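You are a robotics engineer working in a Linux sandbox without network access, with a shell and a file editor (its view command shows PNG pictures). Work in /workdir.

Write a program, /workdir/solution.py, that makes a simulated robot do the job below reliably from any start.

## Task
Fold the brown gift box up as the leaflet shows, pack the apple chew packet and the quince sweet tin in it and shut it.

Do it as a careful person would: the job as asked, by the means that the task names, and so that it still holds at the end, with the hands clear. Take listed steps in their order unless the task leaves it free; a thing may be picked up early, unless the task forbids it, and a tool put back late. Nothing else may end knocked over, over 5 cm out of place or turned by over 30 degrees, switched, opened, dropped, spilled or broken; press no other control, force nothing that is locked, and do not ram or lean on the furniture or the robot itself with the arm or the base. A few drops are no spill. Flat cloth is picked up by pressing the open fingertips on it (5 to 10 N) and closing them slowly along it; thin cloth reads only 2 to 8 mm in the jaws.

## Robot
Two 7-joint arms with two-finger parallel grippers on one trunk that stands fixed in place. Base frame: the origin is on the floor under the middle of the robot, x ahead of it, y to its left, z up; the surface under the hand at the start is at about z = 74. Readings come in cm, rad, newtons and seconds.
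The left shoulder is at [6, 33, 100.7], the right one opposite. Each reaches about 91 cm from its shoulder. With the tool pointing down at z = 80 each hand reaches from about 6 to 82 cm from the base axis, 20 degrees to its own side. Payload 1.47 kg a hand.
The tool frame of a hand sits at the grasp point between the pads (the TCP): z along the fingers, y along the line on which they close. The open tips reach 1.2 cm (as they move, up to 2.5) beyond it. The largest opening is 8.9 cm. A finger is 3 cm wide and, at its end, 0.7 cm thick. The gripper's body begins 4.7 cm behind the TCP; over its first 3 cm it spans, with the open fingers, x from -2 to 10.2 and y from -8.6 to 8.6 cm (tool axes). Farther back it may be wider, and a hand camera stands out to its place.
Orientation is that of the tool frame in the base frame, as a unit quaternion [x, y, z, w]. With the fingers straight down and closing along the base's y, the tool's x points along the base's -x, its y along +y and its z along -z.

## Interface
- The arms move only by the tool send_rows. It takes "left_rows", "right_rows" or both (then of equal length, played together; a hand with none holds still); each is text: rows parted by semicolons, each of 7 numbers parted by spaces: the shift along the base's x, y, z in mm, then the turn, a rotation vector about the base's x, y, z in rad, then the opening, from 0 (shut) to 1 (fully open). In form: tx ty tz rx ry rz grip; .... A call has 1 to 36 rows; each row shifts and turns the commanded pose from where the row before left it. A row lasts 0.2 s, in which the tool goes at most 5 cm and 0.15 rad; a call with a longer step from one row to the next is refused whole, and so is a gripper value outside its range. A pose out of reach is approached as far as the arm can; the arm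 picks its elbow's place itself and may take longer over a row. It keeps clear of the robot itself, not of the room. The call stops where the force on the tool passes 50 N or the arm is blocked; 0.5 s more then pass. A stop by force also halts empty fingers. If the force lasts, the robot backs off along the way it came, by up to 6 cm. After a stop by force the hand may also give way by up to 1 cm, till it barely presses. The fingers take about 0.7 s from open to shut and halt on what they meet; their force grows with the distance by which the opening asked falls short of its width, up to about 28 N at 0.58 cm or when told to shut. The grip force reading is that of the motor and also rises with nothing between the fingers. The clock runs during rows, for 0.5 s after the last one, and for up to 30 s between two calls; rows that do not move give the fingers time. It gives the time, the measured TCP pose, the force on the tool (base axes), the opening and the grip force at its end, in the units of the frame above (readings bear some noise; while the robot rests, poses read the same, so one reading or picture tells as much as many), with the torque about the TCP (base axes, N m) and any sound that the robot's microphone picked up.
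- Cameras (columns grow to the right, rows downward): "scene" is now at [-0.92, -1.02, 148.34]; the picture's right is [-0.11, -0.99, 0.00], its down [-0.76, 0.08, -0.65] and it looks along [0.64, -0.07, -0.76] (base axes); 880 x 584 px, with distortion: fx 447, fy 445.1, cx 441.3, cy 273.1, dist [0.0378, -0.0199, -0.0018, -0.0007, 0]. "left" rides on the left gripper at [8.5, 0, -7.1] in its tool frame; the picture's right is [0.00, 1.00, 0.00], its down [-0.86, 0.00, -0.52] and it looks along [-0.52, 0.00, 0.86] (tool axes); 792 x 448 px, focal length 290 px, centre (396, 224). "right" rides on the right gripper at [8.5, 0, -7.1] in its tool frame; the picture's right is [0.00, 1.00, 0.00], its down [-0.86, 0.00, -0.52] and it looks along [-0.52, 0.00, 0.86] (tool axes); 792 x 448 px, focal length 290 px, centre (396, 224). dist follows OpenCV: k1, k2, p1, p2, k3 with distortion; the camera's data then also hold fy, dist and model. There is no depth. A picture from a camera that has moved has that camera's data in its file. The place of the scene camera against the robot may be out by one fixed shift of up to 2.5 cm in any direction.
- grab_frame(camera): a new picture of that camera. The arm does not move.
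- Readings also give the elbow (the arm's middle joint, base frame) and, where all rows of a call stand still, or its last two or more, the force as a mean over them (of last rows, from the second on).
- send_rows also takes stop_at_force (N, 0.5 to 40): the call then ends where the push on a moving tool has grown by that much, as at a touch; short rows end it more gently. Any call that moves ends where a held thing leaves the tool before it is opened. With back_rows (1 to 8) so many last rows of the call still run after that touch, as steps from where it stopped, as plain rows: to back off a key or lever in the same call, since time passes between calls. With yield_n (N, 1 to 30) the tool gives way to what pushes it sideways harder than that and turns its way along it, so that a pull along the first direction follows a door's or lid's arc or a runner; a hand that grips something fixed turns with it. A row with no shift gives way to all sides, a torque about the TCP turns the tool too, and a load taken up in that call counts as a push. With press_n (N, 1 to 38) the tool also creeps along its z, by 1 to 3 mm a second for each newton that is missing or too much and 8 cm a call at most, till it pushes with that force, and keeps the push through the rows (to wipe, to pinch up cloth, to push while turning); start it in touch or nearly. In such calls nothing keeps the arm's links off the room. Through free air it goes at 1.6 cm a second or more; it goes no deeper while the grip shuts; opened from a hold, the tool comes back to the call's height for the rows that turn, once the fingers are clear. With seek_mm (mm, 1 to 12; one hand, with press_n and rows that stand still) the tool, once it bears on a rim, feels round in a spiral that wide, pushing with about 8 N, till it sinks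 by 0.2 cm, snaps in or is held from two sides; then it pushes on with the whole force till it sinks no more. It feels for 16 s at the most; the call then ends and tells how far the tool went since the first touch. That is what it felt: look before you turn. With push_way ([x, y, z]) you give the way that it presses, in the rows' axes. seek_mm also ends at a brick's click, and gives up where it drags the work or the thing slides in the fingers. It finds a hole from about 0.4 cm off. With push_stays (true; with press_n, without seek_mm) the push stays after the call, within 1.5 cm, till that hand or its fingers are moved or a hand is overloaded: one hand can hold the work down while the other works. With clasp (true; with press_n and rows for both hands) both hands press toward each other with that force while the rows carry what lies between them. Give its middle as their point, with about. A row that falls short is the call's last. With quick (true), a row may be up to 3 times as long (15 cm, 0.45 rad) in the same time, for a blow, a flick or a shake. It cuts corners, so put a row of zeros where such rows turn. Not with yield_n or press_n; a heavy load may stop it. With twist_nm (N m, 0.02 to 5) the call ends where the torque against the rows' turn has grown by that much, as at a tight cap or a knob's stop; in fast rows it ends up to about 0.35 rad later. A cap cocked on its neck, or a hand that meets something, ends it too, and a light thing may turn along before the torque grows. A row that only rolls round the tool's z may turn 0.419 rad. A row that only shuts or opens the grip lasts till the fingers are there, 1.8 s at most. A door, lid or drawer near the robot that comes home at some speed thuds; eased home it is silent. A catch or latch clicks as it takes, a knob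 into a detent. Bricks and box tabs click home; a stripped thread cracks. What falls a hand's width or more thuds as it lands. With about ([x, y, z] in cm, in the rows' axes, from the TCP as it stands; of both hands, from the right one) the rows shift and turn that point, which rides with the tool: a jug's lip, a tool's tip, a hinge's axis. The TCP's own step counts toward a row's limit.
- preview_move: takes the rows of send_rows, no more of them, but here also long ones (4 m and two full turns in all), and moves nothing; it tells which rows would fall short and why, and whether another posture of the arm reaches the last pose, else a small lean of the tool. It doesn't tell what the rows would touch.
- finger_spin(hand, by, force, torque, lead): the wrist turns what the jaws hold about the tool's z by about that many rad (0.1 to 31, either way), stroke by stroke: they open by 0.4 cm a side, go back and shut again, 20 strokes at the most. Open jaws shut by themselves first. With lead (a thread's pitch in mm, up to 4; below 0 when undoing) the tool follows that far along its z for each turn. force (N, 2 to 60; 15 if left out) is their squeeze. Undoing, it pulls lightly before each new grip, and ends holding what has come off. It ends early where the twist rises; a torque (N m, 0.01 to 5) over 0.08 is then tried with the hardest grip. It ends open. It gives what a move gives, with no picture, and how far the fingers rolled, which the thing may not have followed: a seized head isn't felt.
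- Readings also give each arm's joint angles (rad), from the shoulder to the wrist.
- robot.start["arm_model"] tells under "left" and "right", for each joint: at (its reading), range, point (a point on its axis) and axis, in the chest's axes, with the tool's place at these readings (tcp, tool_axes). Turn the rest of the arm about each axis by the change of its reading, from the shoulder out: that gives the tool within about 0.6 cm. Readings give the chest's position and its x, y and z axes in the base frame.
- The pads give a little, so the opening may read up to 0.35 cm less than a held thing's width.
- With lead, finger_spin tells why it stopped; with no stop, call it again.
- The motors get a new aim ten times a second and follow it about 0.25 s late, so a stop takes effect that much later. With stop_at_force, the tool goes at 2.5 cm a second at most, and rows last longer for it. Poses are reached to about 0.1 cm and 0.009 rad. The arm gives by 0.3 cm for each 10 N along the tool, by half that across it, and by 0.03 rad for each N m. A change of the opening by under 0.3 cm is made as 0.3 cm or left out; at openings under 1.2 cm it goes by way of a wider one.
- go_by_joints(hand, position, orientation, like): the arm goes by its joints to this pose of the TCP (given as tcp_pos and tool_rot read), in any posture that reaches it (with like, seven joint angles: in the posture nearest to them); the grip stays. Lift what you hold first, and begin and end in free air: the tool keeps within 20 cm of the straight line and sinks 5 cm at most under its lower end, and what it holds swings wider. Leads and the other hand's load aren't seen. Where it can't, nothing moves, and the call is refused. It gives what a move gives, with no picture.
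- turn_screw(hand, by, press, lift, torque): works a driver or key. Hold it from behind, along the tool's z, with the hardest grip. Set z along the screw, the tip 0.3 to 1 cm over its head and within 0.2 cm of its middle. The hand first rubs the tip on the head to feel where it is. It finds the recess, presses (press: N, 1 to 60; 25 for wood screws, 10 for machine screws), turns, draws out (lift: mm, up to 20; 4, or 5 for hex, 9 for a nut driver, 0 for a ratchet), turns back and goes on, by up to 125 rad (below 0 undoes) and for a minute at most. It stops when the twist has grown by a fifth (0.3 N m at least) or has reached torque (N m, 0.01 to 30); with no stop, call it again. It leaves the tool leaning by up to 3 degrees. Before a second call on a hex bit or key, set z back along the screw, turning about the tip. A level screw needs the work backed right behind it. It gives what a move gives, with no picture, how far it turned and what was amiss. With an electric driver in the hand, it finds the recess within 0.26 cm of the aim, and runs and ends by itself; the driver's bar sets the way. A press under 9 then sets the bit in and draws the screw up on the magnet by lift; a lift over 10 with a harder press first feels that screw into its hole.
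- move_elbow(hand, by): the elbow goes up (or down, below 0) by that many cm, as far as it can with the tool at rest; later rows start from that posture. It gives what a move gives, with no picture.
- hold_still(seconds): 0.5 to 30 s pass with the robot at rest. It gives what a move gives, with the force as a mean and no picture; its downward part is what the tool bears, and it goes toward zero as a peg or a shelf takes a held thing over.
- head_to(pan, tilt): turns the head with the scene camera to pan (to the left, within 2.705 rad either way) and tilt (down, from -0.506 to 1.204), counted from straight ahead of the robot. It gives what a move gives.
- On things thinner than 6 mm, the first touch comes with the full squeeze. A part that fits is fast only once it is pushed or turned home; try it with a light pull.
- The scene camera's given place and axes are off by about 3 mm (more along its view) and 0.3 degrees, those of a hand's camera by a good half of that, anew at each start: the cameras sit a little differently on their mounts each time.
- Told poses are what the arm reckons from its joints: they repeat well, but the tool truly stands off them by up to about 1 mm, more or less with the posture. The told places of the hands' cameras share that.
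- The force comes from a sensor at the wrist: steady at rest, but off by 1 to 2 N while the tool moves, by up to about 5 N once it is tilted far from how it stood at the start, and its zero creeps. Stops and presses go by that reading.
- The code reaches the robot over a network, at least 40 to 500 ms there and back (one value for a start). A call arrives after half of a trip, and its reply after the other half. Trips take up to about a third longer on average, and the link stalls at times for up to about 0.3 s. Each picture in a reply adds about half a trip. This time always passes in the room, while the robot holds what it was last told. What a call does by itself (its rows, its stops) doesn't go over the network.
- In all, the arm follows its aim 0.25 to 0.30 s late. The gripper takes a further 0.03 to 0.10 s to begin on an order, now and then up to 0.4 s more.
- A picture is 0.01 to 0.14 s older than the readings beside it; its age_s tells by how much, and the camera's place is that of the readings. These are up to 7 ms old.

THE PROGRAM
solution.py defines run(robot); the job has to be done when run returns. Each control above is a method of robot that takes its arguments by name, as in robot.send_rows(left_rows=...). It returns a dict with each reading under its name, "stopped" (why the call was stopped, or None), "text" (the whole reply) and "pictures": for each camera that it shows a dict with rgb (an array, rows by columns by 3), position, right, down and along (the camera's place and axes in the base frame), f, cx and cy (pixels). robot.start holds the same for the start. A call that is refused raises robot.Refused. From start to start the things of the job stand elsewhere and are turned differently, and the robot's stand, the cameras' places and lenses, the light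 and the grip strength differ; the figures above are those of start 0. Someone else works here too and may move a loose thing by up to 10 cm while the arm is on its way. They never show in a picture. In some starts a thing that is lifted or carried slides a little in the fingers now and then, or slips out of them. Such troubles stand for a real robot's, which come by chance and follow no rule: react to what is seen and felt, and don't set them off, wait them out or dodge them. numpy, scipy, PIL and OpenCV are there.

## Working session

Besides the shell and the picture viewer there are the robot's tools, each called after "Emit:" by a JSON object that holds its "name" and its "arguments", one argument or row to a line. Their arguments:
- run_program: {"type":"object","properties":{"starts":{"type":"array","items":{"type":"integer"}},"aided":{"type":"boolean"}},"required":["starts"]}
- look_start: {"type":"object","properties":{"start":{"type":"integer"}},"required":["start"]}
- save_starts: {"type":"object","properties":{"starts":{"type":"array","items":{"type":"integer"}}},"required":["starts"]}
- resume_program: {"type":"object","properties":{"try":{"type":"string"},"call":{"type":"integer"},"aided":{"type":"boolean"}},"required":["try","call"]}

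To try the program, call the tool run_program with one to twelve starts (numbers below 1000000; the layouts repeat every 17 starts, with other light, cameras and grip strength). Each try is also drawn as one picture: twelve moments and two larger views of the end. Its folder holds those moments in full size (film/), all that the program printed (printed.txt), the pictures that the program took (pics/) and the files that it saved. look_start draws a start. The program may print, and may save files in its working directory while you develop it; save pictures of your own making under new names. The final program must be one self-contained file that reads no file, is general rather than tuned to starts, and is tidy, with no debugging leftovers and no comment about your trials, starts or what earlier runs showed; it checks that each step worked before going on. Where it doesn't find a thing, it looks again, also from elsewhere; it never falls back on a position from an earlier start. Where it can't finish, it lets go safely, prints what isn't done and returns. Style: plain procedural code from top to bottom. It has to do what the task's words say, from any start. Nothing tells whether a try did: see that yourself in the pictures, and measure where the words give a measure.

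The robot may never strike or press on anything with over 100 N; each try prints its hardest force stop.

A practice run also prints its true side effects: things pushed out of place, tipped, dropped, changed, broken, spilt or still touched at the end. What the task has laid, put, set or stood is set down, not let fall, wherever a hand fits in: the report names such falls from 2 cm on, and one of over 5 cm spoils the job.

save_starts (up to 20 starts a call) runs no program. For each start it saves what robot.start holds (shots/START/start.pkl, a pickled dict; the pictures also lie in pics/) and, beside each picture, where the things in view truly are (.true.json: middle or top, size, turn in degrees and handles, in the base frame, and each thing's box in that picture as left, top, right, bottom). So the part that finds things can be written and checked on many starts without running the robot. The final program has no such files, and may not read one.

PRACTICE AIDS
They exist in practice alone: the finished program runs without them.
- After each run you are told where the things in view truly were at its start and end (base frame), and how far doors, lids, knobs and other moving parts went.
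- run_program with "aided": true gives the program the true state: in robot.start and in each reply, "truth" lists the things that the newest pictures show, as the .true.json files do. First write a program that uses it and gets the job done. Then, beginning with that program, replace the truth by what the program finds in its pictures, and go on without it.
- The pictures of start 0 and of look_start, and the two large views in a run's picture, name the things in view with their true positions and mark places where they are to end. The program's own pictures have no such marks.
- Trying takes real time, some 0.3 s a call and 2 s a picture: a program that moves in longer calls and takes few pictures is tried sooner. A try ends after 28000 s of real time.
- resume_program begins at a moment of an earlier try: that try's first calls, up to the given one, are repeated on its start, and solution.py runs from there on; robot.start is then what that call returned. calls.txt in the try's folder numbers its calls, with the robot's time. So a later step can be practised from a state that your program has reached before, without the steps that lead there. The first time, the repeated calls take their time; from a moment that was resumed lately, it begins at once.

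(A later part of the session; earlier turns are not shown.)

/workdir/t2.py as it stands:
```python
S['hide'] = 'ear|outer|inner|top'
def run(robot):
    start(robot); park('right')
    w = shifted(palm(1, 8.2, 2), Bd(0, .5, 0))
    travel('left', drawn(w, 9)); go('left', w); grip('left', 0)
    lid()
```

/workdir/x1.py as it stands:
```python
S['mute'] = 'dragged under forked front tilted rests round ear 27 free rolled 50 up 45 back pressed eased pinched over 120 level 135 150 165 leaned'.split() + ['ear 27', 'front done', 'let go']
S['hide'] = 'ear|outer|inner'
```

```bash
cd /workdir && ls && wc -l lib1.py f1.py x1.py t2.py rep.py && cat lib1.py
```

```text
dry.py
e1.py
e2.py
e3.py
e4.py
e5.py
f1.py
lib0.py
lib1.py
pics
rep.py
runs
shots
solution.py
start0
t1.py
t2.py
tmp
tools.py
x1.py
x2.py
  232 lib1.py
  317 f1.py
    2 x1.py
    6 t2.py
  221 rep.py
  778 total
import re, numpy as np, cv2
from scipy.spatial.transform import Rotation as Rot
np.set_printoptions(precision=2, suppress=True, linewidth=170)
S = {}
HANDS = ('left', 'right')
SIDE = {'left': 1, 'right': -1}
OTHER = {'left': 'right', 'right': 'left'}
DOWN = np.array([[-1., 0, 0], [0, 1, 0], [0, 0, -1]])
CAM_P = np.array([8.5, 0, -7.1])
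CAM_R = np.array([[0, 1, 0], [-0.8555, 0, -0.5178], [-0.5178, 0, 0.8555]]).T
X, Y, Z = np.eye(3)
OPEN = 8.88
MID = 0.14

def unit(v):
    v = np.asarray(v, float); return v / np.linalg.norm(v)

def rot(axis, deg):
    return Rot.from_rotvec(unit(axis) * np.radians(deg)).as_matrix()

def sin(d): return np.sin(np.radians(d))
def cos(d): return np.cos(np.radians(d))

def note(r):
    S['r'] = r
    for h in HANDS:
        if r[h + '_elbow'][2] < 90: print('   LOW', h, r[h + '_elbow'])
    if r.get('heard'): print('   HEARD', r['heard']); S['clicks'] = S.get('clicks', 0) + str(r['heard']).count('click')
    S.setdefault('seen', {}).update({a['name']: a for a in truth(r)})
    return r

def pose(h):
    r = S['r']
    return np.array(r[h + '_tcp_pos'], float), Rot.from_quat(r[h + '_tool_rot']).as_matrix()

def begin(robot):
    S['robot'] = robot; note(robot.start)
    S['width'] = {h: robot.start[h + '_width'] if robot.start[h + '_grip_force'] < 8 else 0 for h in HANDS}
    S['cmd'] = {h: pose(h) for h in HANDS}

JP = np.array([[0, 0, 0], [0, 0, 0], [0, 0, 29.3], [5.25, 0, 29.3], [-2.5, 0, 63.55], [-2.5, 0, 63.55], [-10.1, 0, 73.25], [-10.1, 0, 88.23]])
LIM = np.array([[-3.054, 3.054], [-2.02, 2.06], [-3.054, 3.054], [-0.05, 3.159], [-3.054, 3.054], [-1.658, 3.107], [-3.054, 3.054]])
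def fk(h, q):
    s = -SIDE[h]
    R = np.eye(3); p = np.array([6, -33. * s, 100.7]); P = []; A = []
    for j in range(7):
        c, n = np.cos(q[j]), np.sin(q[j])
        P.append(p)
        if j % 2: A.append(R[:, 1]); R = R @ np.array([[c, 0, n], [0, 1, 0], [-n, 0, c]])
        else: A.append(s * R[:, 2]); R = R @ np.array([[c, -s * n, 0], [s * n, c, 0], [0, 0, 1]])
        p = p + R @ (JP[j + 1] - JP[j])
    return p, R * [-1, -1, 1], np.array(P), np.array(A)

def ik(h, p, R, q0, rest=None, n=80):
    q = np.array(q0, float); rest = np.array(q0 if rest is None else rest, float)
    for i in range(n):
        p1, R1, P, A = fk(h, q)
        e = np.r_[(p - p1) / 30, Rot.from_matrix(R @ R1.T).as_rotvec()]
        J = np.c_[np.cross(A, p1 - P) / 30, A].T
        Ji = J.T @ np.linalg.inv(J @ J.T + 1e-3 * np.eye(6))
        d = Ji @ e + (0.3 if i < n - 15 else 0) * (np.eye(7) - Ji @ J) @ ((rest - q) * [1, 1, 1, 0, .3, 0, 0])
        q = q + d / max(1, np.abs(d).max() / 0.3)
        q[6] = (q[6] + np.pi) % (2 * np.pi) - np.pi
        q[:6] = np.clip(q[:6], LIM[:6, 0], LIM[:6, 1])
    return q, np.linalg.norm(e)

def posture(h, p, R):
    s = -SIDE[h]
    a = s * np.arctan2(p[1] + 33 * s, p[0] - 6)
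    return ik(h, np.array(p, float), R, [a, 0.3, 0, 1.7, 0, 1.2, 0])

def jump(h, p, R, seed=None):
    q, e = posture(h, p, R) if seed is None else ik(h, np.array(p, float), R, seed)
    if S.get('q'): print('   jump', h, q, '%.3f' % e)
    r = note(S['robot'].go_by_joints(hand=h, position=[float(x) for x in p], orientation=[float(x) for x in Rot.from_matrix(R).as_quat()], like=[float(x) for x in q]))
    S['cmd'][h] = (np.array(p, float), R)
    return r

def cam_pose(eye, at, up):
    z = unit(np.array(at, float) - eye); y = -np.array(up, float); y = unit(y - z * (y @ z)); x = np.cross(y, z)
    R = Rot.from_matrix(np.stack([x, y, z], 1) @ CAM_R.T).as_matrix()
    return np.array(eye) - R @ CAM_P, R

def grab(c):
    r = S['robot'].grab_frame(camera=c)
    S['g'] = r; S['seen'].update({a['name']: a for a in truth(r)})
    return r['pictures'][c]

def tool(az, lean=0, lean_az=0):
    return rot([-sin(lean_az), cos(lean_az), 0], lean) @ rot(Z, az - 180) @ DOWN

def tip_z(w):
    return 5.5 * np.sqrt(1 - ((w / 2 - 0.9) / 5.5) ** 2) - 3.01

def path(ways, step=4.0, turn=0.13, **kw):
    """ways: hand -> list of (p, R, width); lists of equal length"""
    hs = list(ways); aims = []
    cur = {h: S['cmd'][h] for h in hs}
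    for k in range(len(ways[hs[0]])):
        n = 1; D = {}
        for h in hs:
            p, R, w = ways[h][k]
            d = np.array(p, float) - cur[h][0]; t = Rot.from_matrix(R @ cur[h][1].T).as_rotvec()
            n = max(n, int(np.ceil(np.linalg.norm(d) / step - 1e-6)), int(np.ceil(np.linalg.norm(t) / turn - 1e-6)))
            if w is not None: S['width'][h] = w
            D[h] = (d, t)
        for i in range(1, n + 1):
            aims.append({h: (cur[h][0] + d * i / n, Rot.from_rotvec(t * i / n).as_matrix() @ cur[h][1], S['width'][h]) for h, (d, t) in D.items()})
        cur = aims[-1]
    batch, rest = aims[:36], aims[36:]
    rows = {}
    for h in hs:
        last = S['cmd'][h]; rows[h + '_rows'] = []
        for a in batch:
            p, R, w = a[h]
            rows[h + '_rows'].append('%.3f %.3f %.3f %.5f %.5f %.5f %.4f' % (*((p - last[0]) * 10), *Rot.from_matrix(R @ last[1].T).as_rotvec(), min(1, max(0, w / OPEN)))); last = a[h]
    r = note(S['robot'].send_rows(**{k: ';'.join(v) for k, v in rows.items()}, **kw))
    bad = [k for k in r if 'reach' in k]
    for k in bad: print(k, r[k])
    for h in hs: S['cmd'][h] = pose(h) if bad or r['stopped'] else batch[-1][h][:2]
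    if r['stopped']:
        if 'stop_at_force' not in kw and 'left the tool' not in r['stopped']: print('stopped', r['stopped'][:70])
        if 'left the tool' not in r['stopped']: return r
        rest = aims[int(re.search(r'row (\d+)', r['stopped']).group(1)) - 1:]
    return path({h: [a[h] for a in rest] for h in hs}, step + .01, turn + .001, **kw) if rest else r

def go(h, *ways, **kw):
    return path({h: list(ways)}, **kw)

def shifted(way, d, w=None):
    return way[0] + np.array(d, float), way[1], way[2] if w is None and len(way) > 2 else w

def drawn(way, d, w=None):
    return shifted(way, -d * way[1][:, 2], w)

def turned(way, point, axis, deg):
    T = rot(axis, deg)
    return point + T @ (way[0] - point), T @ way[1], way[2]

def here(h):
    return (*S['cmd'][h], S['width'][h])

def grip(h, w):
    return go(h, (*S['cmd'][h], w))

def press(h, n):
    g = S['width'][h] / OPEN
    r = note(S['robot'].send_rows(**{h + '_rows': ';'.join(['0 0 0 0 0 0 %.4f' % g] * 3)}, press_n=n, push_way=[0, 0, -1], push_stays=True))
    S['cmd'][h] = pose(h)
    return r

def swing_twist(h, R):
    up = -R[:, 2]; axis = np.cross(Z, up); n = np.linalg.norm(axis)
    swing = axis / max(n, 1e-9) * np.arctan2(n, up[2])
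    x = Rot.from_rotvec(-swing).apply(R[:, 0].copy())
    az = np.degrees(np.arctan2(x[1], x[0])); middle = -40 * SIDE[h]
    return swing, (az - middle + 180) % 360 - 180 + middle

def between(h, a, b):
    """poses from a to b that keep the last joint inside its range"""
    (s0, a0), (s1, a1) = swing_twist(h, a[1]), swing_twist(h, b[1])
    n = int(max(1, np.ceil(np.hypot(a1 - a0, np.degrees(np.linalg.norm(s1 - s0))) / 21)))
    return [(a[0] + (b[0] - a[0]) * t, Rot.from_rotvec(s0 + (s1 - s0) * t).as_matrix() @ tool(a0 + (a1 - a0) * t), b[2]) for t in np.arange(1, n + 1) / n]

def travel(h, *ways, **kw):
    out = [here(h)]
    for w in ways: out += between(h, out[-1], w)
    r = go(h, *out[1:], **kw)
    d = pose(h)[0] - S['cmd'][h][0]; t = np.degrees(Rot.from_matrix(pose(h)[1] @ S['cmd'][h][1].T).magnitude())
    if np.linalg.norm(d) > .15 or t > .7: print('   off', h, d, '%.1f' % t)
    S['cmd'][h] = pose(h)
    return r

def B(u, v, z=0):
    return S['C'] + S['R'] @ [u, v, z]

def Bd(*d):
    return S['R'] @ np.array(d, float)

def tip(at, R, w=0, side=0):
    """pose that puts the fingertips' middle at this point; all in the box frame"""
    return B(*(np.array(at, float) - R[:, 2] * tip_z(w))), S['R'] @ R, w

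FINGER = np.array([[x * a, y * b, z] for x, y, z in ((1.5, .47, 0), (.8, 1.25, -.7)) for a in (1, -1) for b in (1, -1)])
def behind(at, normal, R):
    """shut fingertips just behind a panel's middle plane; normal is the way of the push"""
    normal = np.array(normal, float)
    return tip(np.array(at, float) - normal * ((FINGER @ R.T @ normal).max() + MID), R)

def arc(hinge, e0, e1, r, a0, a1, R, n=None):
    """push a panel round its hinge; it points along e0 at 0 and along e1 at 90 degrees"""
    e0, e1 = np.array(e0, float), np.array(e1, float)
    r0, r1 = np.broadcast_to(r, 2)
    n = n or int(np.ceil(abs(np.radians(a1 - a0)) * r0 / 1.0))
    return [behind(hinge + r * (e0 * cos(a) + e1 * sin(a)), e1 * cos(a) - e0 * sin(a), R) for a, r in np.linspace([a0, r0], [a1, r1], n + 1)]

# ---- dev only
def truth(r=None):
    t = (r or S['r']).get('truth', [])
    return t.get('things', t) if isinstance(t, dict) else t
ABBR = {'front wall': 'FW', 'back wall': 'BW', 'lid': 'lid', 'tuck flap': 'flap', 'front ear': 'fe', 'back ear': 'be', 'outer wall': 'out', 'wall top': 'top', 'inner wall': 'in', 'lid wing': 'wing'}
def angles(r=None):
    out = []
    for a in truth(r):
        if a['name'] == 'brown gift box': out.append('%.1f,%.1f,%.0f' % (*a['centre'][:2], a['yaw'] + 90) + (' t%d' % a['tilt'] if a['tilt'] > 1 else ''))
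        if 'now' in a and abs(a['now']) > 2.9 and not re.search(S.get('hide', '$^'), a['name']):
            n = a['name'][15:]; p = ''
            for k in HANDS:
                if n.startswith(k): n = n[len(k) + 1:]; p = k[0].upper()
            out.append('%s=%.0f' % (p + ABBR.get(n, n), a['now']))
    return ' '.join(out)

def say(tag, h=None, views=None):
    r = S['r']
    if tag in S.get('mute', ()): return
    print(tag, '' if not h else '%s F%s w%.2f' % (h[0], np.round(r[h + '_force'], 1), r[h + '_width']) + (' q%s' % np.round(r[h + '_joint angles'], 1) if S.get('q', 0) > 1 else ''), '|', angles())
    if views: snap(tag, views)

def ang(name):
    return S['seen']['brown gift box ' + name]['now']

def snap(*a, **k):
    if type(S['robot']).__name__ == 'Sim': S['robot'].snap(*a, **k)

def locate():
    for i in range(2):
        for a in truth(S['g'] if i else None):
            if a['name'] == 'brown gift box':
                S['C'] = np.array([*a['centre'][:2], 74.]); S['R'] = rot(Z, a['yaw'] + 90); return
        grab('scene')
    raise RuntimeError('no box')
FRONT = ((-70, -25, 45),); LEFT = ((-10, 75, 25),); RIGHT = ((-10, -75, 25),); AHEAD = ((-80, 1, 18),)
```

```bash
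cd /workdir && cat f1.py x1.py t2.py
```

```text
def side_tool(h, lean):
    s = SIDE[h]
    return tool(-90 * s, lean, 90 * s)

def wait(t):
    return note(S['robot'].hold_still(seconds=t))

def park(h, z=98):
    s = SIDE[h]
    travel(h, (np.array([48, 30 * s, z]), tool(-90 * s, 20, 90 * s), S['width'][h]))
    q = S['r'][h + '_joint angles']
    if q[5] < .3 or abs(q[2]) > 1.4 or q[1] > 1.2: jump(h, *S['cmd'][h])

def wall_jaws(h, angle, r, low, high):
    """jaws over the front wall's plane at this angle, the pads at low and high off it"""
    T = rot(Y, angle - 90)
    return tip(np.array([-5.41, 3.6 * SIDE[h], MID]) + T @ [(low + high) / 2, 0, r], T @ side_tool(h, 25), high - low)

def seat(h, angle):
    """lower the pinched front wall till its hinge meets the table, which tells where the hinge is"""
    r = go(h, shifted(here(h), [0, 0, -1.2]), step=.06, stop_at_force=3)
    p, R = pose(h); S['cmd'][h] = p, R
    u, v, z = S['R'].T @ (p - S['C'])
    du = u + (z - MID) * cos(angle) / sin(angle) + 5.41
    print('   seat', r['stopped'] and r['stopped'][:18], 'du %.2f r %.2f' % (du, (z - MID) / sin(angle) - 2.4 * cos(25)))
    S['C'] = B(du, 0); S['held'] = angle
    go(h, shifted(here(h), [0, 0, .12]))

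def take_wall(h, angle):
    plane = max(angle, 45); off = plane - angle
    r = 2.8 if angle > 55 else 3.6
    low = min(-6.1 * sin(off) - .65, -1.7); edge = -6.1 * sin(off) - MID; face = -r * sin(off) + MID
    w = wall_jaws(h, plane, r, low, low + 3.4)
    travel(h, drawn(w, 9))
    go(h, drawn(w, 4), w, step=2); say('round', h)
    w = wall_jaws(h, plane, r, edge - .45, face + .45); end = shifted(wall_jaws(h, plane, r, 0, 0), [0, 0, .4])
    go(h, w, w, w, ((w[0] * 2 + end[0]) / 3, w[1], 0), end, end, step=.7); say('pinched', h)
    seat(h, plane)

def bend_wall(h, to):
    a = S['held']; S['held'] = to; w = here(h)
    go(h, *[turned(w, B(-5.41, 0, MID + .1), Bd(0, 1, 0), t - a) for t in np.linspace(a, to, 2 + int(abs(a - to) / 6))[1:]])

def carry(h, x, y=0, yaw=0):
    p, R, w = here(h); T = rot(Z, yaw) @ S['R'].T; C = np.array([x, y, 74])
    go(h, (C + T @ (p - S['C']), T @ R, w), step=1.5, turn=.05)
    S['C'], S['R'] = C, T @ S['R']

def leave(h, w=3.5, d=8):
    grip(h, w)
    go(h, drawn(here(h), d), step=2.5)

def drag(edge):
    R = tool(0, 12, 0); w = 7.5
    a = tip([.5, 0, .28 + .31], R, w)
    travel('right', shifted(a, [0, 0, 8]), shifted(a, [0, 0, .4]))
    press('right', 9); say('pressed', 'right')
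    for i in range(2):
        p, Rh = pose('right'); local = S['R'].T @ (p - S['C']); Rl = S['R'].T @ Rh
        go('right', (np.array([edge + 7.6, 0, 74]) + local, Rl, w), step=1, turn=.04, press_n=9, push_way=[0, 0, -1]); S['cmd']['right'] = pose('right')
        locate(); say('dragged', 'right')
        if abs(S['C'][0] - edge - 7.6) < .4: break
    press('right', 15); locate(); say('dragged', 'right')

def front_wall(x):
    h = 'left'
    way = [wall_jaws(h, 45, r * cos(45 - a), -r * sin(45 - a) - MID, 4 - r * sin(45 - a) - MID) for a, r in np.linspace([-26, 5.0], [45, 4.2], 9)]
    travel(h, shifted(way[0], [-3, 4, 9]), shifted(way[0], [-3, 0, 1]))
    go(h, way[0], step=1.5); say('under', h)
    go(h, *way[1:]); say('forked', h)
    end = wall_jaws(h, 45, 3, 0, 0)
    go(h, *[wall_jaws(h, 45, r, -MID, k - MID) for r, k in ((3.8, 3), (3.3, 2), (3, 1.2), (3, 1.2), (3, 1.2))], end, end); say('pinched', h)
    go('right', shifted(here('right'), [0, 0, 3]), shifted(here('right'), [2, -8, 12]))
    go(h, shifted(here(h), [0, 0, .4])); seat(h, 45)
    carry(h, x)
    bend_wall(h, 69); wait(3); bend_wall(h, 45); say('front', h)
    leave(h, 3.2, 7)

def back_wall():
    R = side_tool('right', 60)
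    locate()
    w0 = tip([17.3, -10.4, 2.5], R)
    travel('right', shifted(w0, Bd(0, -8, 10)), shifted(w0, Bd(0, -6, 1)))
    way = [tip([-5.41 - 4.3 * cos(a) + 1.5, 2, .33 + 4.3 * sin(a)], tool(180), 5) for a in (48, 36, 24, 12, 0)]
    go('left', shifted(here('left'), [4, 14, 12])); jump('left', [46, 24, 98], tool(-150))
    travel('left', shifted(way[0], [0, 0, 5]))
    go('left', *way, step=1); say('tilted', 'left', RIGHT)
    go('right', w0); say('under', 'right')
    go('left', *way[::-1], shifted(way[0], [0, 0, 3]), step=1); say('rests', 'right', RIGHT)
    b = tip([.3, 2, .28 + .63], tool(180, 25, 180), 5)
    travel('left', shifted(b, [0, 0, 7]), shifted(b, [0, 0, 3.5]))
    go('left', shifted(b, [0, 0, .2]), step=.7)
    press('left', 18); say('pressed', 'left')
    locate()
    A = lambda a, b: arc([5.41, -10.4, MID], X, Z, 12.3, a, b, R)
    go('right', *A(22, 102)); say('back', 'right', LEFT); wait(2)
    go('right', *A(102, 45)); say('free', 'right')

def crease_back():
    go('left', shifted(here('left'), [-1, 0, 4]), shifted(here('left'), [-4, 0, 12]))
    locate()
    take_wall('left', ang('front wall'))
    bend_wall('left', 128); wait(6); say('over', 'left', RIGHT)
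    bend_wall('left', 78); leave('left'); say('front done'); locate()
    b = tip([0, 17.3, .28 + 1.07], side_tool('left', 40), 6)
    travel('left', shifted(b, [0, 0, 8]), shifted(b, [0, 0, .4]))
    press('left', 20); say('pressed', 'left')
    keys = np.array([(42, 12, 9.6, 0), (80, 11, 9.6, 0), (112, 9.5, 9.6, 35), (120, 9, 6.8, 35), (130, 7.3, 6.8, 35), (148, 7, 6.8, 25)])
    way = []
    for a in (*range(42, 112, 7), *range(112, 149, 4)):
        r, v, t = [np.interp(a, keys[:, 0], k) for k in keys.T[1:]]
        way += arc([5.41, -v, MID], X, Z, r, a, a, rot(Y, t) @ side_tool('right', 60), 1)[:1]
    go('right', *way[:13]); say('120', 'right', LEFT)
    go('right', *way[13:]); wait(7); say('over', 'right', LEFT)
    go('right', *way[:3:-1], shifted(way[4], [0, -8, 0])); say('free', 'right')
    locate()

def look(tag):
    grab('scene'); print('   seen', angles(S['g']))

def ears(h):
    s = SIDE[h]; R = side_tool(h, 60)
    for k in (-1, 1):
        u = k * 5.7
        way = arc([u, 8.495 * s, 2.2], Y * s, -X * k, (4.3, 3.8), -20, 145, R, 14)
        travel(h, shifted(way[0], Bd(0, 7 * s, 2)))
        go(h, way[0], *way[:5], step=2); say('ear 27', h)
        go(h, *way[5:], step=2); wait(5); say('ear', h, FRONT if k == 1 else None)
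        go(h, *way[-2:-7:-1], shifted(way[-6], Bd(0, 3 * s, 0)), shifted(way[-6], Bd(0, 12 * s, 2)), step=2); say('free', h)

def jaws(s, at, lean, w):
    """the inner fingertip's pad at this place (v, z), the other one further out and lower"""
    m = np.array(at) + w / 2 * np.array([cos(lean), -sin(lean)])
    return tip([-.8, m[0] * s, m[1]], tool(180, lean, 90 * s), w)

def scoop(s, theta, lean, w):
    e = np.array([cos(theta), sin(theta)]); n = np.array([e[1], -e[0]])
    back = np.array([sin(lean), cos(lean)]); up = np.array([-back[1], back[0]])
    if theta < 90 - lean: return jaws(s, [8.84, MID] + 12.75 * e - 2.3 * back - 1.4 * up, lean, w)
    d = max(-(p @ n) for p in (0 * up, .47 * up, 1.25 * up + .7 * back))
    return jaws(s, [8.84, MID] + 10.5 * e + (d + MID) * n, lean, w)

def straddle(s, psi, ro, ri, lean=None):
    fold = np.clip(psi * .6, 0, 90)
    top = np.array([8.84 - .685 * sin(fold), MID + 6.1 + .685 * cos(fold)])
    inner = top + ri * np.array([-sin(psi), cos(psi)]) + MID * np.array([cos(psi), sin(psi)])
    d = [8.84 + MID, MID + ro] - inner
    return jaws(s, inner, lean or np.degrees(np.arctan2(-d[1], d[0])), np.linalg.norm(d))

def chain(h):
    s = SIDE[h]; o = OTHER[h]
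    held = here(o)
    w0 = tip([-.8, 19.2 * s, 1.1], tool(180, 48, 90 * s))
    travel(h, shifted(w0, Bd(0, 7 * s, 10)), shifted(w0, Bd(0, 5 * s, .5)))
    go(o, turned(held, B(0, -11 * s, 0), Bd(1, 0, 0), 11 * s), turn=.04); say('rolled', o)
    go(h, w0, step=2); say('under', h, AHEAD)
    go(o, held, turn=.04); say('rests', h, AHEAD)
    way = [scoop(s, *k) for k in ((20, 48, 0), (30, 50, 0), (40, 53, 0), (50, 56, 0), (60, 60, 1.5), (70, 60, 3), (80, 60, 4.5), (90, 60, 5))]
    go(h, *way[:4], step=1.5); say('50', h, AHEAD)
    go(h, *way[4:], step=1.5); say('up', h, AHEAD)
    way = [straddle(s, *k) for k in ((15, 5, 3.6, 60), (30, 5, 3.6, 60), (45, 4.7, 3.7, 60), (60, 4.4, 3.9), (75, 4.1, 4.1), (90, 3.7, 4.3), (105, 3.3, 4.3), (120, 2.8, 4.3), (135, 2.4, 4.3), (150, 2, 4.3), (165, 1.85, 4.3), (180, 1.8, 4.3))]
    go(h, *way[:3], turn=.06, step=1); say('45', h, AHEAD)
    go(h, *way[3:6], turn=.06); say('level', h, AHEAD)
    go(h, *way[6:9], turn=.06); say('135', h)
    go(h, way[9], turn=.06); say('150', h)
    go(h, way[10], turn=.06); say('165', h)
    go(h, palm(s, 7.7, 2), turn=.08, step=1); say('leaned', h)
    S['clicks'] = 0
    press(h, 12)
    w = shifted(here(h), Bd(0, .5 * s, 0), 0)
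    go(h, w, w, press_n=12, push_way=[0, 0, -1]); S['cmd'][h] = pose(h); say('shut', h)
    for n in (25, 38):
        if S['clicks'] < 2: press(h, n); say('press', h)
    if S['clicks'] < 2: wait(1.5); say('press', h)

def palm(s, z, w):
    R = tool(180, 38, 180)
    return B(*(np.array([-3, (8.98 - w / 2) * s, z]) - R @ [1.8, 0, -4.7])), S['R'] @ R, w

def upright(h):
    s = SIDE[h]
    way = arc([5.41, 9.6 * s, MID], X, Z, 11, 68, 99, side_tool(h, 60), 3)
    travel(h, shifted(way[0], [0, 8 * s, 2])); go(h, *way); say('upright', h)
    if S['clicks'] < 2: press(OTHER[h], 38); wait(2)
    go(h, way[0], shifted(way[0], [0, 8 * s, 2]))

def ease(h):
    s = SIDE[h]
    grip(h, 2); travel(h, shifted(here(h), [0, 0, 2]), step=.7); go(h, shifted(palm(s, 8.2, 2), Bd(0, .5 * s, 0)))

LID = np.array([5.41, 0, 6.25])
def lean(a):
    return rot(Y, -a)

def flap_jaws(h, L, F, w):
    return tip(LID + lean(L) @ [0, 2.5 * SIDE[h], 10.51] + lean(L + F) @ [0, 0, 2.1], lean(L + F) @ side_tool(h, 25), w)

def flap(h):
    w = shifted(flap_jaws(h, 0, 0, 8.5), Bd(1.4, 0, .6))
    travel(h, drawn(w, 7)); go(h, w, step=2); say('round', h)
    go(h, *[shifted(flap_jaws(h, 0, 0, k), Bd(k / 6, 0, 0)) for k in (6, 4, 2, 1.2, 1.2, 0)]); say('flap', h, RIGHT)
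    way = [shifted(flap_jaws(h, -56 * t, 135 * t, 0), Bd(.3 * t, 0, 0)) for t in np.linspace(0, 1, 16)]
    go(h, *way[:6]); say('flap', h)
    go(h, *way[6:11]); say('flap', h)
    go(h, *way[11:]); wait(5); say('flap', h, RIGHT)
    go(h, *way[:7:-1]); leave(h, 3.5, 7); say('flap done', h)

def wing(h):
    s = SIDE[h]; R = side_tool(h, 60)
    keys = np.array([(-25, 0, 4.2), (0, 0, 4.2), (15, 1.2, 4.2), (30, 1.9, 4.2), (50, 1.7, 4.1), (70, 1.1, 3.9), (90, .3, 3.8), (110, -.4, 3.8), (130, -1.2, 3.8), (155, -2.1, 3.8)])
    way = [arc(LID + [-np.interp(a, *keys.T[:2]), 7.71 * s, 4.6], Y * s, -X, np.interp(a, *keys.T[::2]), a, a, rot(Z, s * np.interp(a, (90, 155), (0, 25))) @ R, 1)[0] for a in range(-25, 156, 12)]
    travel(h, shifted(way[0], Bd(0, 7 * s, 2)))
    go(h, way[0], *way[:6], step=2); say('wing 35', h)
    go(h, *way[6:9], step=2); say('wing 71', h)
    go(h, *way[9:12], step=2); say('wing 107', h)
    go(h, *way[12:], step=2); wait(5); say('wing', h, FRONT)
    go(h, *way[-2:-9:-1], shifted(way[-8], Bd(0, 3 * s, 0)), shifted(way[-8], Bd(0, 12 * s, 2)), step=2); say('wing done', h)

def take_side(h):
    w = shifted(palm(SIDE[h], 8.2, 3.5), Bd(0, 1.25 * SIDE[h], 0))
    travel(h, drawn(w, 9)); go(h, w, step=2.5); grip(h, 0)

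def pack(h, name, width, floor):
    s = SIDE[h]
    grab('scene'); t = S['seen'][name]
    c = np.array([*t['centre'][:2], 74]); az = t['yaw']
    az = (az + 55 * s + 90) % 180 - 90 - 55 * s
    local = lean(10) @ side_tool(h, 0)
    R = rot(Z, az + 90 * s) @ local
    at = lambda w: c + [0, 0, 1.0] - R[:, 2] * tip_z(w)
    travel(h, (at(8.4) + [0, 0, 10], R, 8.4))
    go(h, (at(8.4) + [0, 0, 2], R, 8.4), (at(width), R, 8.4), step=2)
    go(h, (at(width), R, width + .6), (at(width), R, width + .6)); grip(h, width - .15); say('gripped', h); print(S['r'][h + '_grip_force'])
    go(h, shifted(here(h), [0, 0, 3]), shifted(here(h), [0, 0, 12]), step=2.5)
    put = lambda u, z: (tip([u, 0, z + 1], local, width)[0], S['R'] @ local, width - .15)
    travel(h, shifted(put(-1, 10.5), [0, 14 * s, 2]), put(-1, 10.5))
    go(h, put(.6, 6.5), put(.6, floor + .5), step=1.5); say('in', h, RIGHT)
    grip(h, width + .7); say('put', h)
    go(h, shifted(here(h), [0, 0, 5]), shifted(here(h), [-2, 0, 9]), step=2)
    park(h)

def clamp(L, e, F, n, d, side):
    """one fingertip on the lid, e from its edge, the other n off the tuck flap, d from that edge"""
    ridge = LID + lean(L) @ [0, -1, 10.51]
    a = ridge + lean(L) @ [MID, 0, -e]; b = ridge + lean(L + F) @ [MID + n, 0, d]
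    T = lean(np.degrees(np.arctan2(a[2] - b[2], a[0] - b[0])))
    return tip((a + b) / 2 + T @ [0, 0, 1.5 * sin(side)], T @ side_tool('right', side), np.linalg.norm(a - b))

def pusher(L, e, w, side, pitch=0):
    a = LID + lean(L) @ [MID, -1, 10.51 - e]; a[0] = max(a[0], LID[0] + MID - 10.51 * sin(L))
    return tip(a + lean(pitch) @ [-w / 2, 0, 1.5 * sin(side)], lean(pitch) @ side_tool('right', side), w)

def hold_corner():
    h = 'left'; R = tool(180, 65, 90); w = 1.45
    b = tip([0, 8.98 - .35 - w / 2 * cos(65), 6.4 + .35 - w / 2 * sin(65)], R, w)
    travel(h, shifted(b, Bd(0, 7, 3)), shifted(b, Bd(0, 2, 0)))
    go(h, b, step=.5); S['C'] = B(0, -.35)
    go(h, shifted(b, [0, 0, -.3])); press(h, 30); say('pressed', h, FRONT)

def shut():
    locate(); hold_corner()
    h = 'right'
    way = [pusher(L, 2.2, 8.4, side) for L, side in ((-33, 35), (-22, 35), (-11, 33), (0, 30), (10, 27), (20, 24))]
    travel(h, drawn(way[0], 8))
    go(h, *way, step=2); say('lid', h, RIGHT)
    way = [clamp(*k, 20) for k in ((30, 2.6, 78, 1.2, 6), (38, 3.2, 78, 1, 5), (44, 3.8, 80, .3, 3.8), (47, 4, 95, 0, 3.3), (50, 4, 108, 0, 3.2), (53, 4, 117, 0, 3.2), (58, 4, 118, 0, 3.2), (62, 4, 116, 0, 3.2), (66, 4, 113, 0, 3.1))]
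    go(h, *way[:3], step=1.5); say('clamp', h, RIGHT)
    go(h, *way[3:6], step=1.5); say('clamp', h, RIGHT)
    go(h, *way[6:], step=1.5); say('tucked', h, RIGHT)
    way = [pusher(L, e, w, 15, 15) for L, e, w in ((68, 3.8, 5.5), (72, 3.4, 6), (77, 3, 6), (82, 2.6, 6), (87, 2.4, 6))]
    go(h, *way, step=1); say('down', h, RIGHT)
    for n in (4, 10):
        press(h, n); say('home', h, FRONT)
    wait(5); say('home', h)
    go(h, shifted(here(h), [0, 0, 2]), shifted(here(h), [0, 0, 8]), step=1); say('off', h)
    go('left', shifted(here('left'), [0, 0, 2]), shifted(here('left'), [0, 8, 10]))

def start(robot):
    begin(robot); S['q'] = 1
    jump('left', [45, 30, 100], tool(-60))
    jump('right', [45, -30, 100], tool(0))
    grab('scene'); locate()

def run(robot):
    start(robot)
    drag(40)
    front_wall(54)
    back_wall()
    rest()

def rest():
    crease_back()
    ears('right')
    go('left', shifted(here('left'), [0, 0, 4]), shifted(here('left'), [0, 5, 10])); say('let go'); locate()
    park('right'); take_wall('right', ang('front wall')); bend_wall('right', 90)
    ears('left')
    chain('left')
    walls()

def walls():
    leave('right'); park('right')
    if S['clicks'] < 2: upright('right')
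    ease('left'); grip('left', 0); locate()
    chain('right')
    ease('right'); go('right', drawn(here('right'), 9)); park('right'); locate()
    lid()

def lid():
    wing('right')
    take_side('right')
    leave('left', 2.5, 9); park('left')
    wing('left'); park('left')
    flap('left'); park('left')
    leave('right', 2.5, 9); park('right'); locate()
    pack('right', 'apple chew packet', 5.4, .28); locate()
    pack('left', 'quince sweet tin', 5.6, 2.08)
    shut(); say('end', None, FRONT)
S['mute'] = 'dragged under forked front tilted rests round ear 27 free rolled 50 up 45 back pressed eased pinched over 120 level 135 150 165 leaned'.split() + ['ear 27', 'front done', 'let go']
S['hide'] = 'ear|outer|inner'
S['hide'] = 'ear|outer|inner|top'
def run(robot):
    start(robot); park('right')
    w = shifted(palm(1, 8.2, 2), Bd(0, .5, 0))
    travel('left', drawn(w, 9)); go('left', w); grip('left', 0)
    lid()
```

```bash
cd /workdir && cat lib1.py f1.py x1.py > solution.py
```

```text
(no output)
```

Emit:
{"name": "run_program", "arguments": {
  "starts": [0],
  "aided": true
}}

```text
start 0: the program ran to its end; ended at 462 s after 210 calls; force stops 0; side effects: none; picture: runs/024_start0/film.png
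truly, at the start (base frame, cm): brown gift box middle [57.8, -0.6, 74.1], turned -97.0 degrees; apple chew packet middle [67.4, -41.9, 74.9], turned -60.0 degrees; brown gift box inside top [58.2, -0.7, 74.3], turned -97.0 degrees; quince sweet tin middle [64.9, 32.1, 74.9], turned -80.0 degrees; brown gift box right front ear middle [48.3, -10.4, 74.1], turned to -0.0 degrees (shut 90.0, open 0.0); brown gift box right inner wall middle [55.6, -19.1, 74.1], turned to 0.0 degrees (shut 90.0, open 0.0); brown gift box right wall top middle [56.0, -15.8, 74.1], turned to 0.0 degrees (shut 90.0, open 0.0); brown gift box right outer wall middle [56.4, -12.4, 74.1], turned to -0.0 degrees (shut 90.0, open 0.0); brown gift box front wall middle [49.5, 0.4, 74.1], turned to 0.0 degrees (shut 90.0, open 0.0); brown gift box right back ear middle [64.8, -12.4, 74.1], turned to 0.0 degrees (shut 90.0, open 0.0); brown gift box back wall middle [66.2, -1.6, 74.1], turned to -0.0 degrees (shut 90.0, open 0.0); brown gift box right lid wing middle [73.3, -12.5, 74.1], turned to 0.0 degrees (shut 90.0, open 0.0); brown gift box left front ear middle [50.9, 11.2, 74.1], turned to -0.0 degrees (shut 90.0, open 0.0); brown gift box left outer wall middle [59.3, 11.2, 74.1], turned to -0.0 degrees (shut 90.0, open 0.0); brown gift box lid middle [74.5, -2.6, 74.1], turned to -0.0 degrees (shut 90.0, open 0.0); brown gift box left back ear middle [67.4, 9.2, 74.1], turned to 0.0 degrees (shut 90.0, open 0.0)
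truly, at the end (base frame, cm): brown gift box middle [54.7, -0.1, 74.1], turned -90.0 degrees; quince sweet tin middle [55.3, 0.2, 77.0], turned -89.0 degrees; brown gift box lid middle [54.7, -0.1, 80.2], turned to 89.3 degrees (shut 90.0, open 0.0); brown gift box tuck flap middle [49.5, -0.1, 77.5], turned to 90.2 degrees (shut 90.0, open 0.0); brown gift box front wall middle [49.2, -0.1, 77.2], turned to 87.8 degrees (shut 90.0, open 0.0); brown gift box right wall top middle [54.7, -8.6, 80.3], turned to 79.7 degrees (shut 90.0, open 0.0); brown gift box left wall top middle [54.7, 8.4, 80.2], turned to 92.9 degrees (shut 90.0, open 0.0); brown gift box right front ear middle [51.6, -8.6, 77.2], turned to 89.5 degrees (shut 90.0, open 0.0); brown gift box right inner wall middle [54.7, -8.2, 77.4], turned to 99.6 degrees (shut 90.0, open 0.0); brown gift box right outer wall middle [54.7, -8.9, 77.2], turned to 89.6 degrees (shut 90.0, open 0.0); brown gift box left outer wall middle [54.7, 8.8, 77.2], turned to 89.6 degrees (shut 90.0, open 0.0); brown gift box left lid wing middle [54.7, 7.4, 78.0], turned to 96.2 degrees (shut 90.0, open 0.0); brown gift box left front ear middle [51.6, 8.4, 77.2], turned to 89.5 degrees (shut 90.0, open 0.0); brown gift box left inner wall middle [54.7, 8.1, 77.2], turned to 86.5 degrees (shut 90.0, open 0.0); brown gift box left back ear middle [57.7, 8.4, 77.0], turned to 89.5 degrees (shut 90.0, open 0.0); brown gift box back wall middle [60.0, -0.1, 77.2], turned to 91.3 degrees (shut 90.0, open 0.0)
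truly, parts that move: brown gift box right front ear turns from 90 (shut) to 0 (open) degrees: -0 at the start, -0 to 141.9 on the way, 89.5 at the end; brown gift box right inner wall turns from 90 (shut) to 0 (open) degrees: 0 at the start, -2.6 to 107.5 on the way, 99.6 at the end; brown gift box right wall top turns from 90 (shut) to 0 (open) degrees: 0 at the start, -2.9 to 99.3 on the way, 79.7 at the end; brown gift box right outer wall turns from 90 (shut) to 0 (open) degrees: -0 at the start, -0 to 90.4 on the way, 89.6 at the end; brown gift box front wall turns from 90 (shut) to 0 (open) degrees: 0 at the start, 0 to 127.8 on the way, 87.8 at the end; brown gift box right back ear turns from 90 (shut) to 0 (open) degrees: 0 at the start, -14.3 to 141.4 on the way, 89.5 at the end; brown gift box back wall turns from 90 (shut) to 0 (open) degrees: -0 at the start, -0.3 to 143 on the way, 91.3 at the end; brown gift box right lid wing turns from 90 (shut) to 0 (open) degrees: 0 at the start, 0 to 158.6 on the way, 92.9 at the end
 jump left [-0.01 -0.15 -0.09  2.19  0.36  1.16 -1.82] 0.000
wing 35 l F[2.5 2.4 0.6] w0.00 | 54.1,0.2,0 Rtop=73 Lwing=40 Rwing=93 Ltop=90 BW=91
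wing 71 l F[1.4 3.7 1.4] w0.00 | 54.4,0.1,0 Rtop=73 Lwing=68 Rwing=93 Ltop=90 BW=91
wing 107 l F[-0.6  4.5  1.8] w0.00 | 54.5,0.1,-1 Rtop=73 Lwing=105 Ltop=90 Rwing=93 BW=91
wing l F[-0.7  3.4  0.7] w0.00 | 54.6,0.1,-2 Rtop=73 Lwing=165 Rwing=93 Ltop=90 lid=-6
wing done l F[0.  1.5 1.1] w0.00 | 54.5,0.2,-1 Rtop=73 Rwing=93 BW=88 FW=88 Lwing=97
flap l F[0.6 2.  2.2] w0.33 | 54.4,0.1,-1 Rtop=73 Rwing=93 BW=89 Lwing=97 FW=88 Ltop=90
flap l F[-1.4  4.3  6.2] w0.33 | 54.6,0.1,-1 Rtop=73 flap=40 Rwing=93 Lwing=97 lid=-9 BW=85 FW=88 Ltop=90
flap l F[1.7 4.3 8.5] w0.33 | 54.5,0.0,-1 Rtop=73 flap=86 Lwing=97 lid=-27 Rwing=93 BW=84 FW=88 Ltop=90
flap l F[ 1.1  4.1 10.5] w0.26 | 54.5,0.0,-1 Rtop=73 flap=131 Lwing=96 lid=-46 Rwing=93 BW=84 FW=88
flap done l F[0.4 1.9 0.9] w3.46 | 54.5,0.1,-1 Rtop=73 Rwing=93 flap=73 BW=91 FW=88 Lwing=96 lid=-24
gripped r F[ 0.1 -0.6  1.8] w5.48 | 54.5,0.1,-1 Lwing=96 Ltop=90 flap=73 lid=-24 Rtop=77 FW=88
7.6
   off right [ 0.11  0.03 -0.15] 0.5
in r F[-0.5 -0.1 -0.3] w5.48 | 54.6,0.4,0 BW=91 FW=88 Rtop=78 Ltop=90
put r F[-0.6 -0.3  0.1] w6.11 | 54.6,0.4,0 BW=91 FW=88 Rtop=78 Ltop=90
gripped l F[ 0.1 -0.2  0.8] w5.68 | 54.6,0.4,0 Ltop=90 Lwing=96 Rwing=93 Rtop=78
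18.2
in l F[ 0.  -0.1 -0.2] w5.68 | 54.6,0.2,0 BW=91 FW=88 Ltop=90 Rtop=79 lid=-24
put l F[ 0.  -0.1  0.5] w6.34 | 54.6,0.2,0 BW=91 FW=88 Ltop=90 Rtop=79 lid=-24
lid r F[ 0.2 -0.2  0.9] w8.42 | 54.7,-0.2,0 flap=77 Ltop=94 Lwing=97 lid=17 Rwing=93 Rtop=79 BW=91 FW=88
clamp r F[0.1 0.  3.1] w6.24 | 54.7,-0.2,0 Ltop=94 flap=77 Lwing=97 lid=40 Rwing=93 Rtop=79 FW=88 BW=91
clamp r F[-0.9  1.   2.1] w4.09 | 54.7,-0.2,0 Ltop=94 flap=115 Lwing=97 lid=50 Rwing=93 Rtop=80 FW=88
tucked r F[-0.1  0.5  2.9] w4.16 | 54.7,-0.2,0 Ltop=94 flap=115 Lwing=96 lid=62 Rwing=93 FW=88 Rtop=80
down r F[-1.1  0.2  0.9] w6.07 | 54.7,-0.2,0 Ltop=94 Lwing=96 flap=94 FW=88 lid=85 Rwing=93 Rtop=80
home r F[-1.5 -0.1  1.3] w6.07 | 54.7,-0.2,0 Ltop=94 Lwing=96 flap=93 FW=88 lid=86 Rwing=93 Rtop=80
home r F[0.3 0.1 1.6] w6.07 | 54.7,-0.2,0 Ltop=94 Lwing=96 FW=88 flap=88 lid=91 Rtop=80 Rwing=93
home r F[-0.7 -0.3  9. ] w6.20 | 54.7,-0.2,0 Ltop=94 Lwing=96 FW=88 flap=88 lid=91 Rtop=80 Rwing=93
off r F[-0.7 -0.3 -0.1] w6.04 | 54.7,-0.2,0 Ltop=94 Lwing=96 lid=89 flap=90 FW=88 BW=91 Rtop=80 Rwing=93
end  | 54.7,-0.1,0 lid=89 flap=90 FW=88 Rtop=80 Ltop=93 Rwing=93 Lwing=96
```

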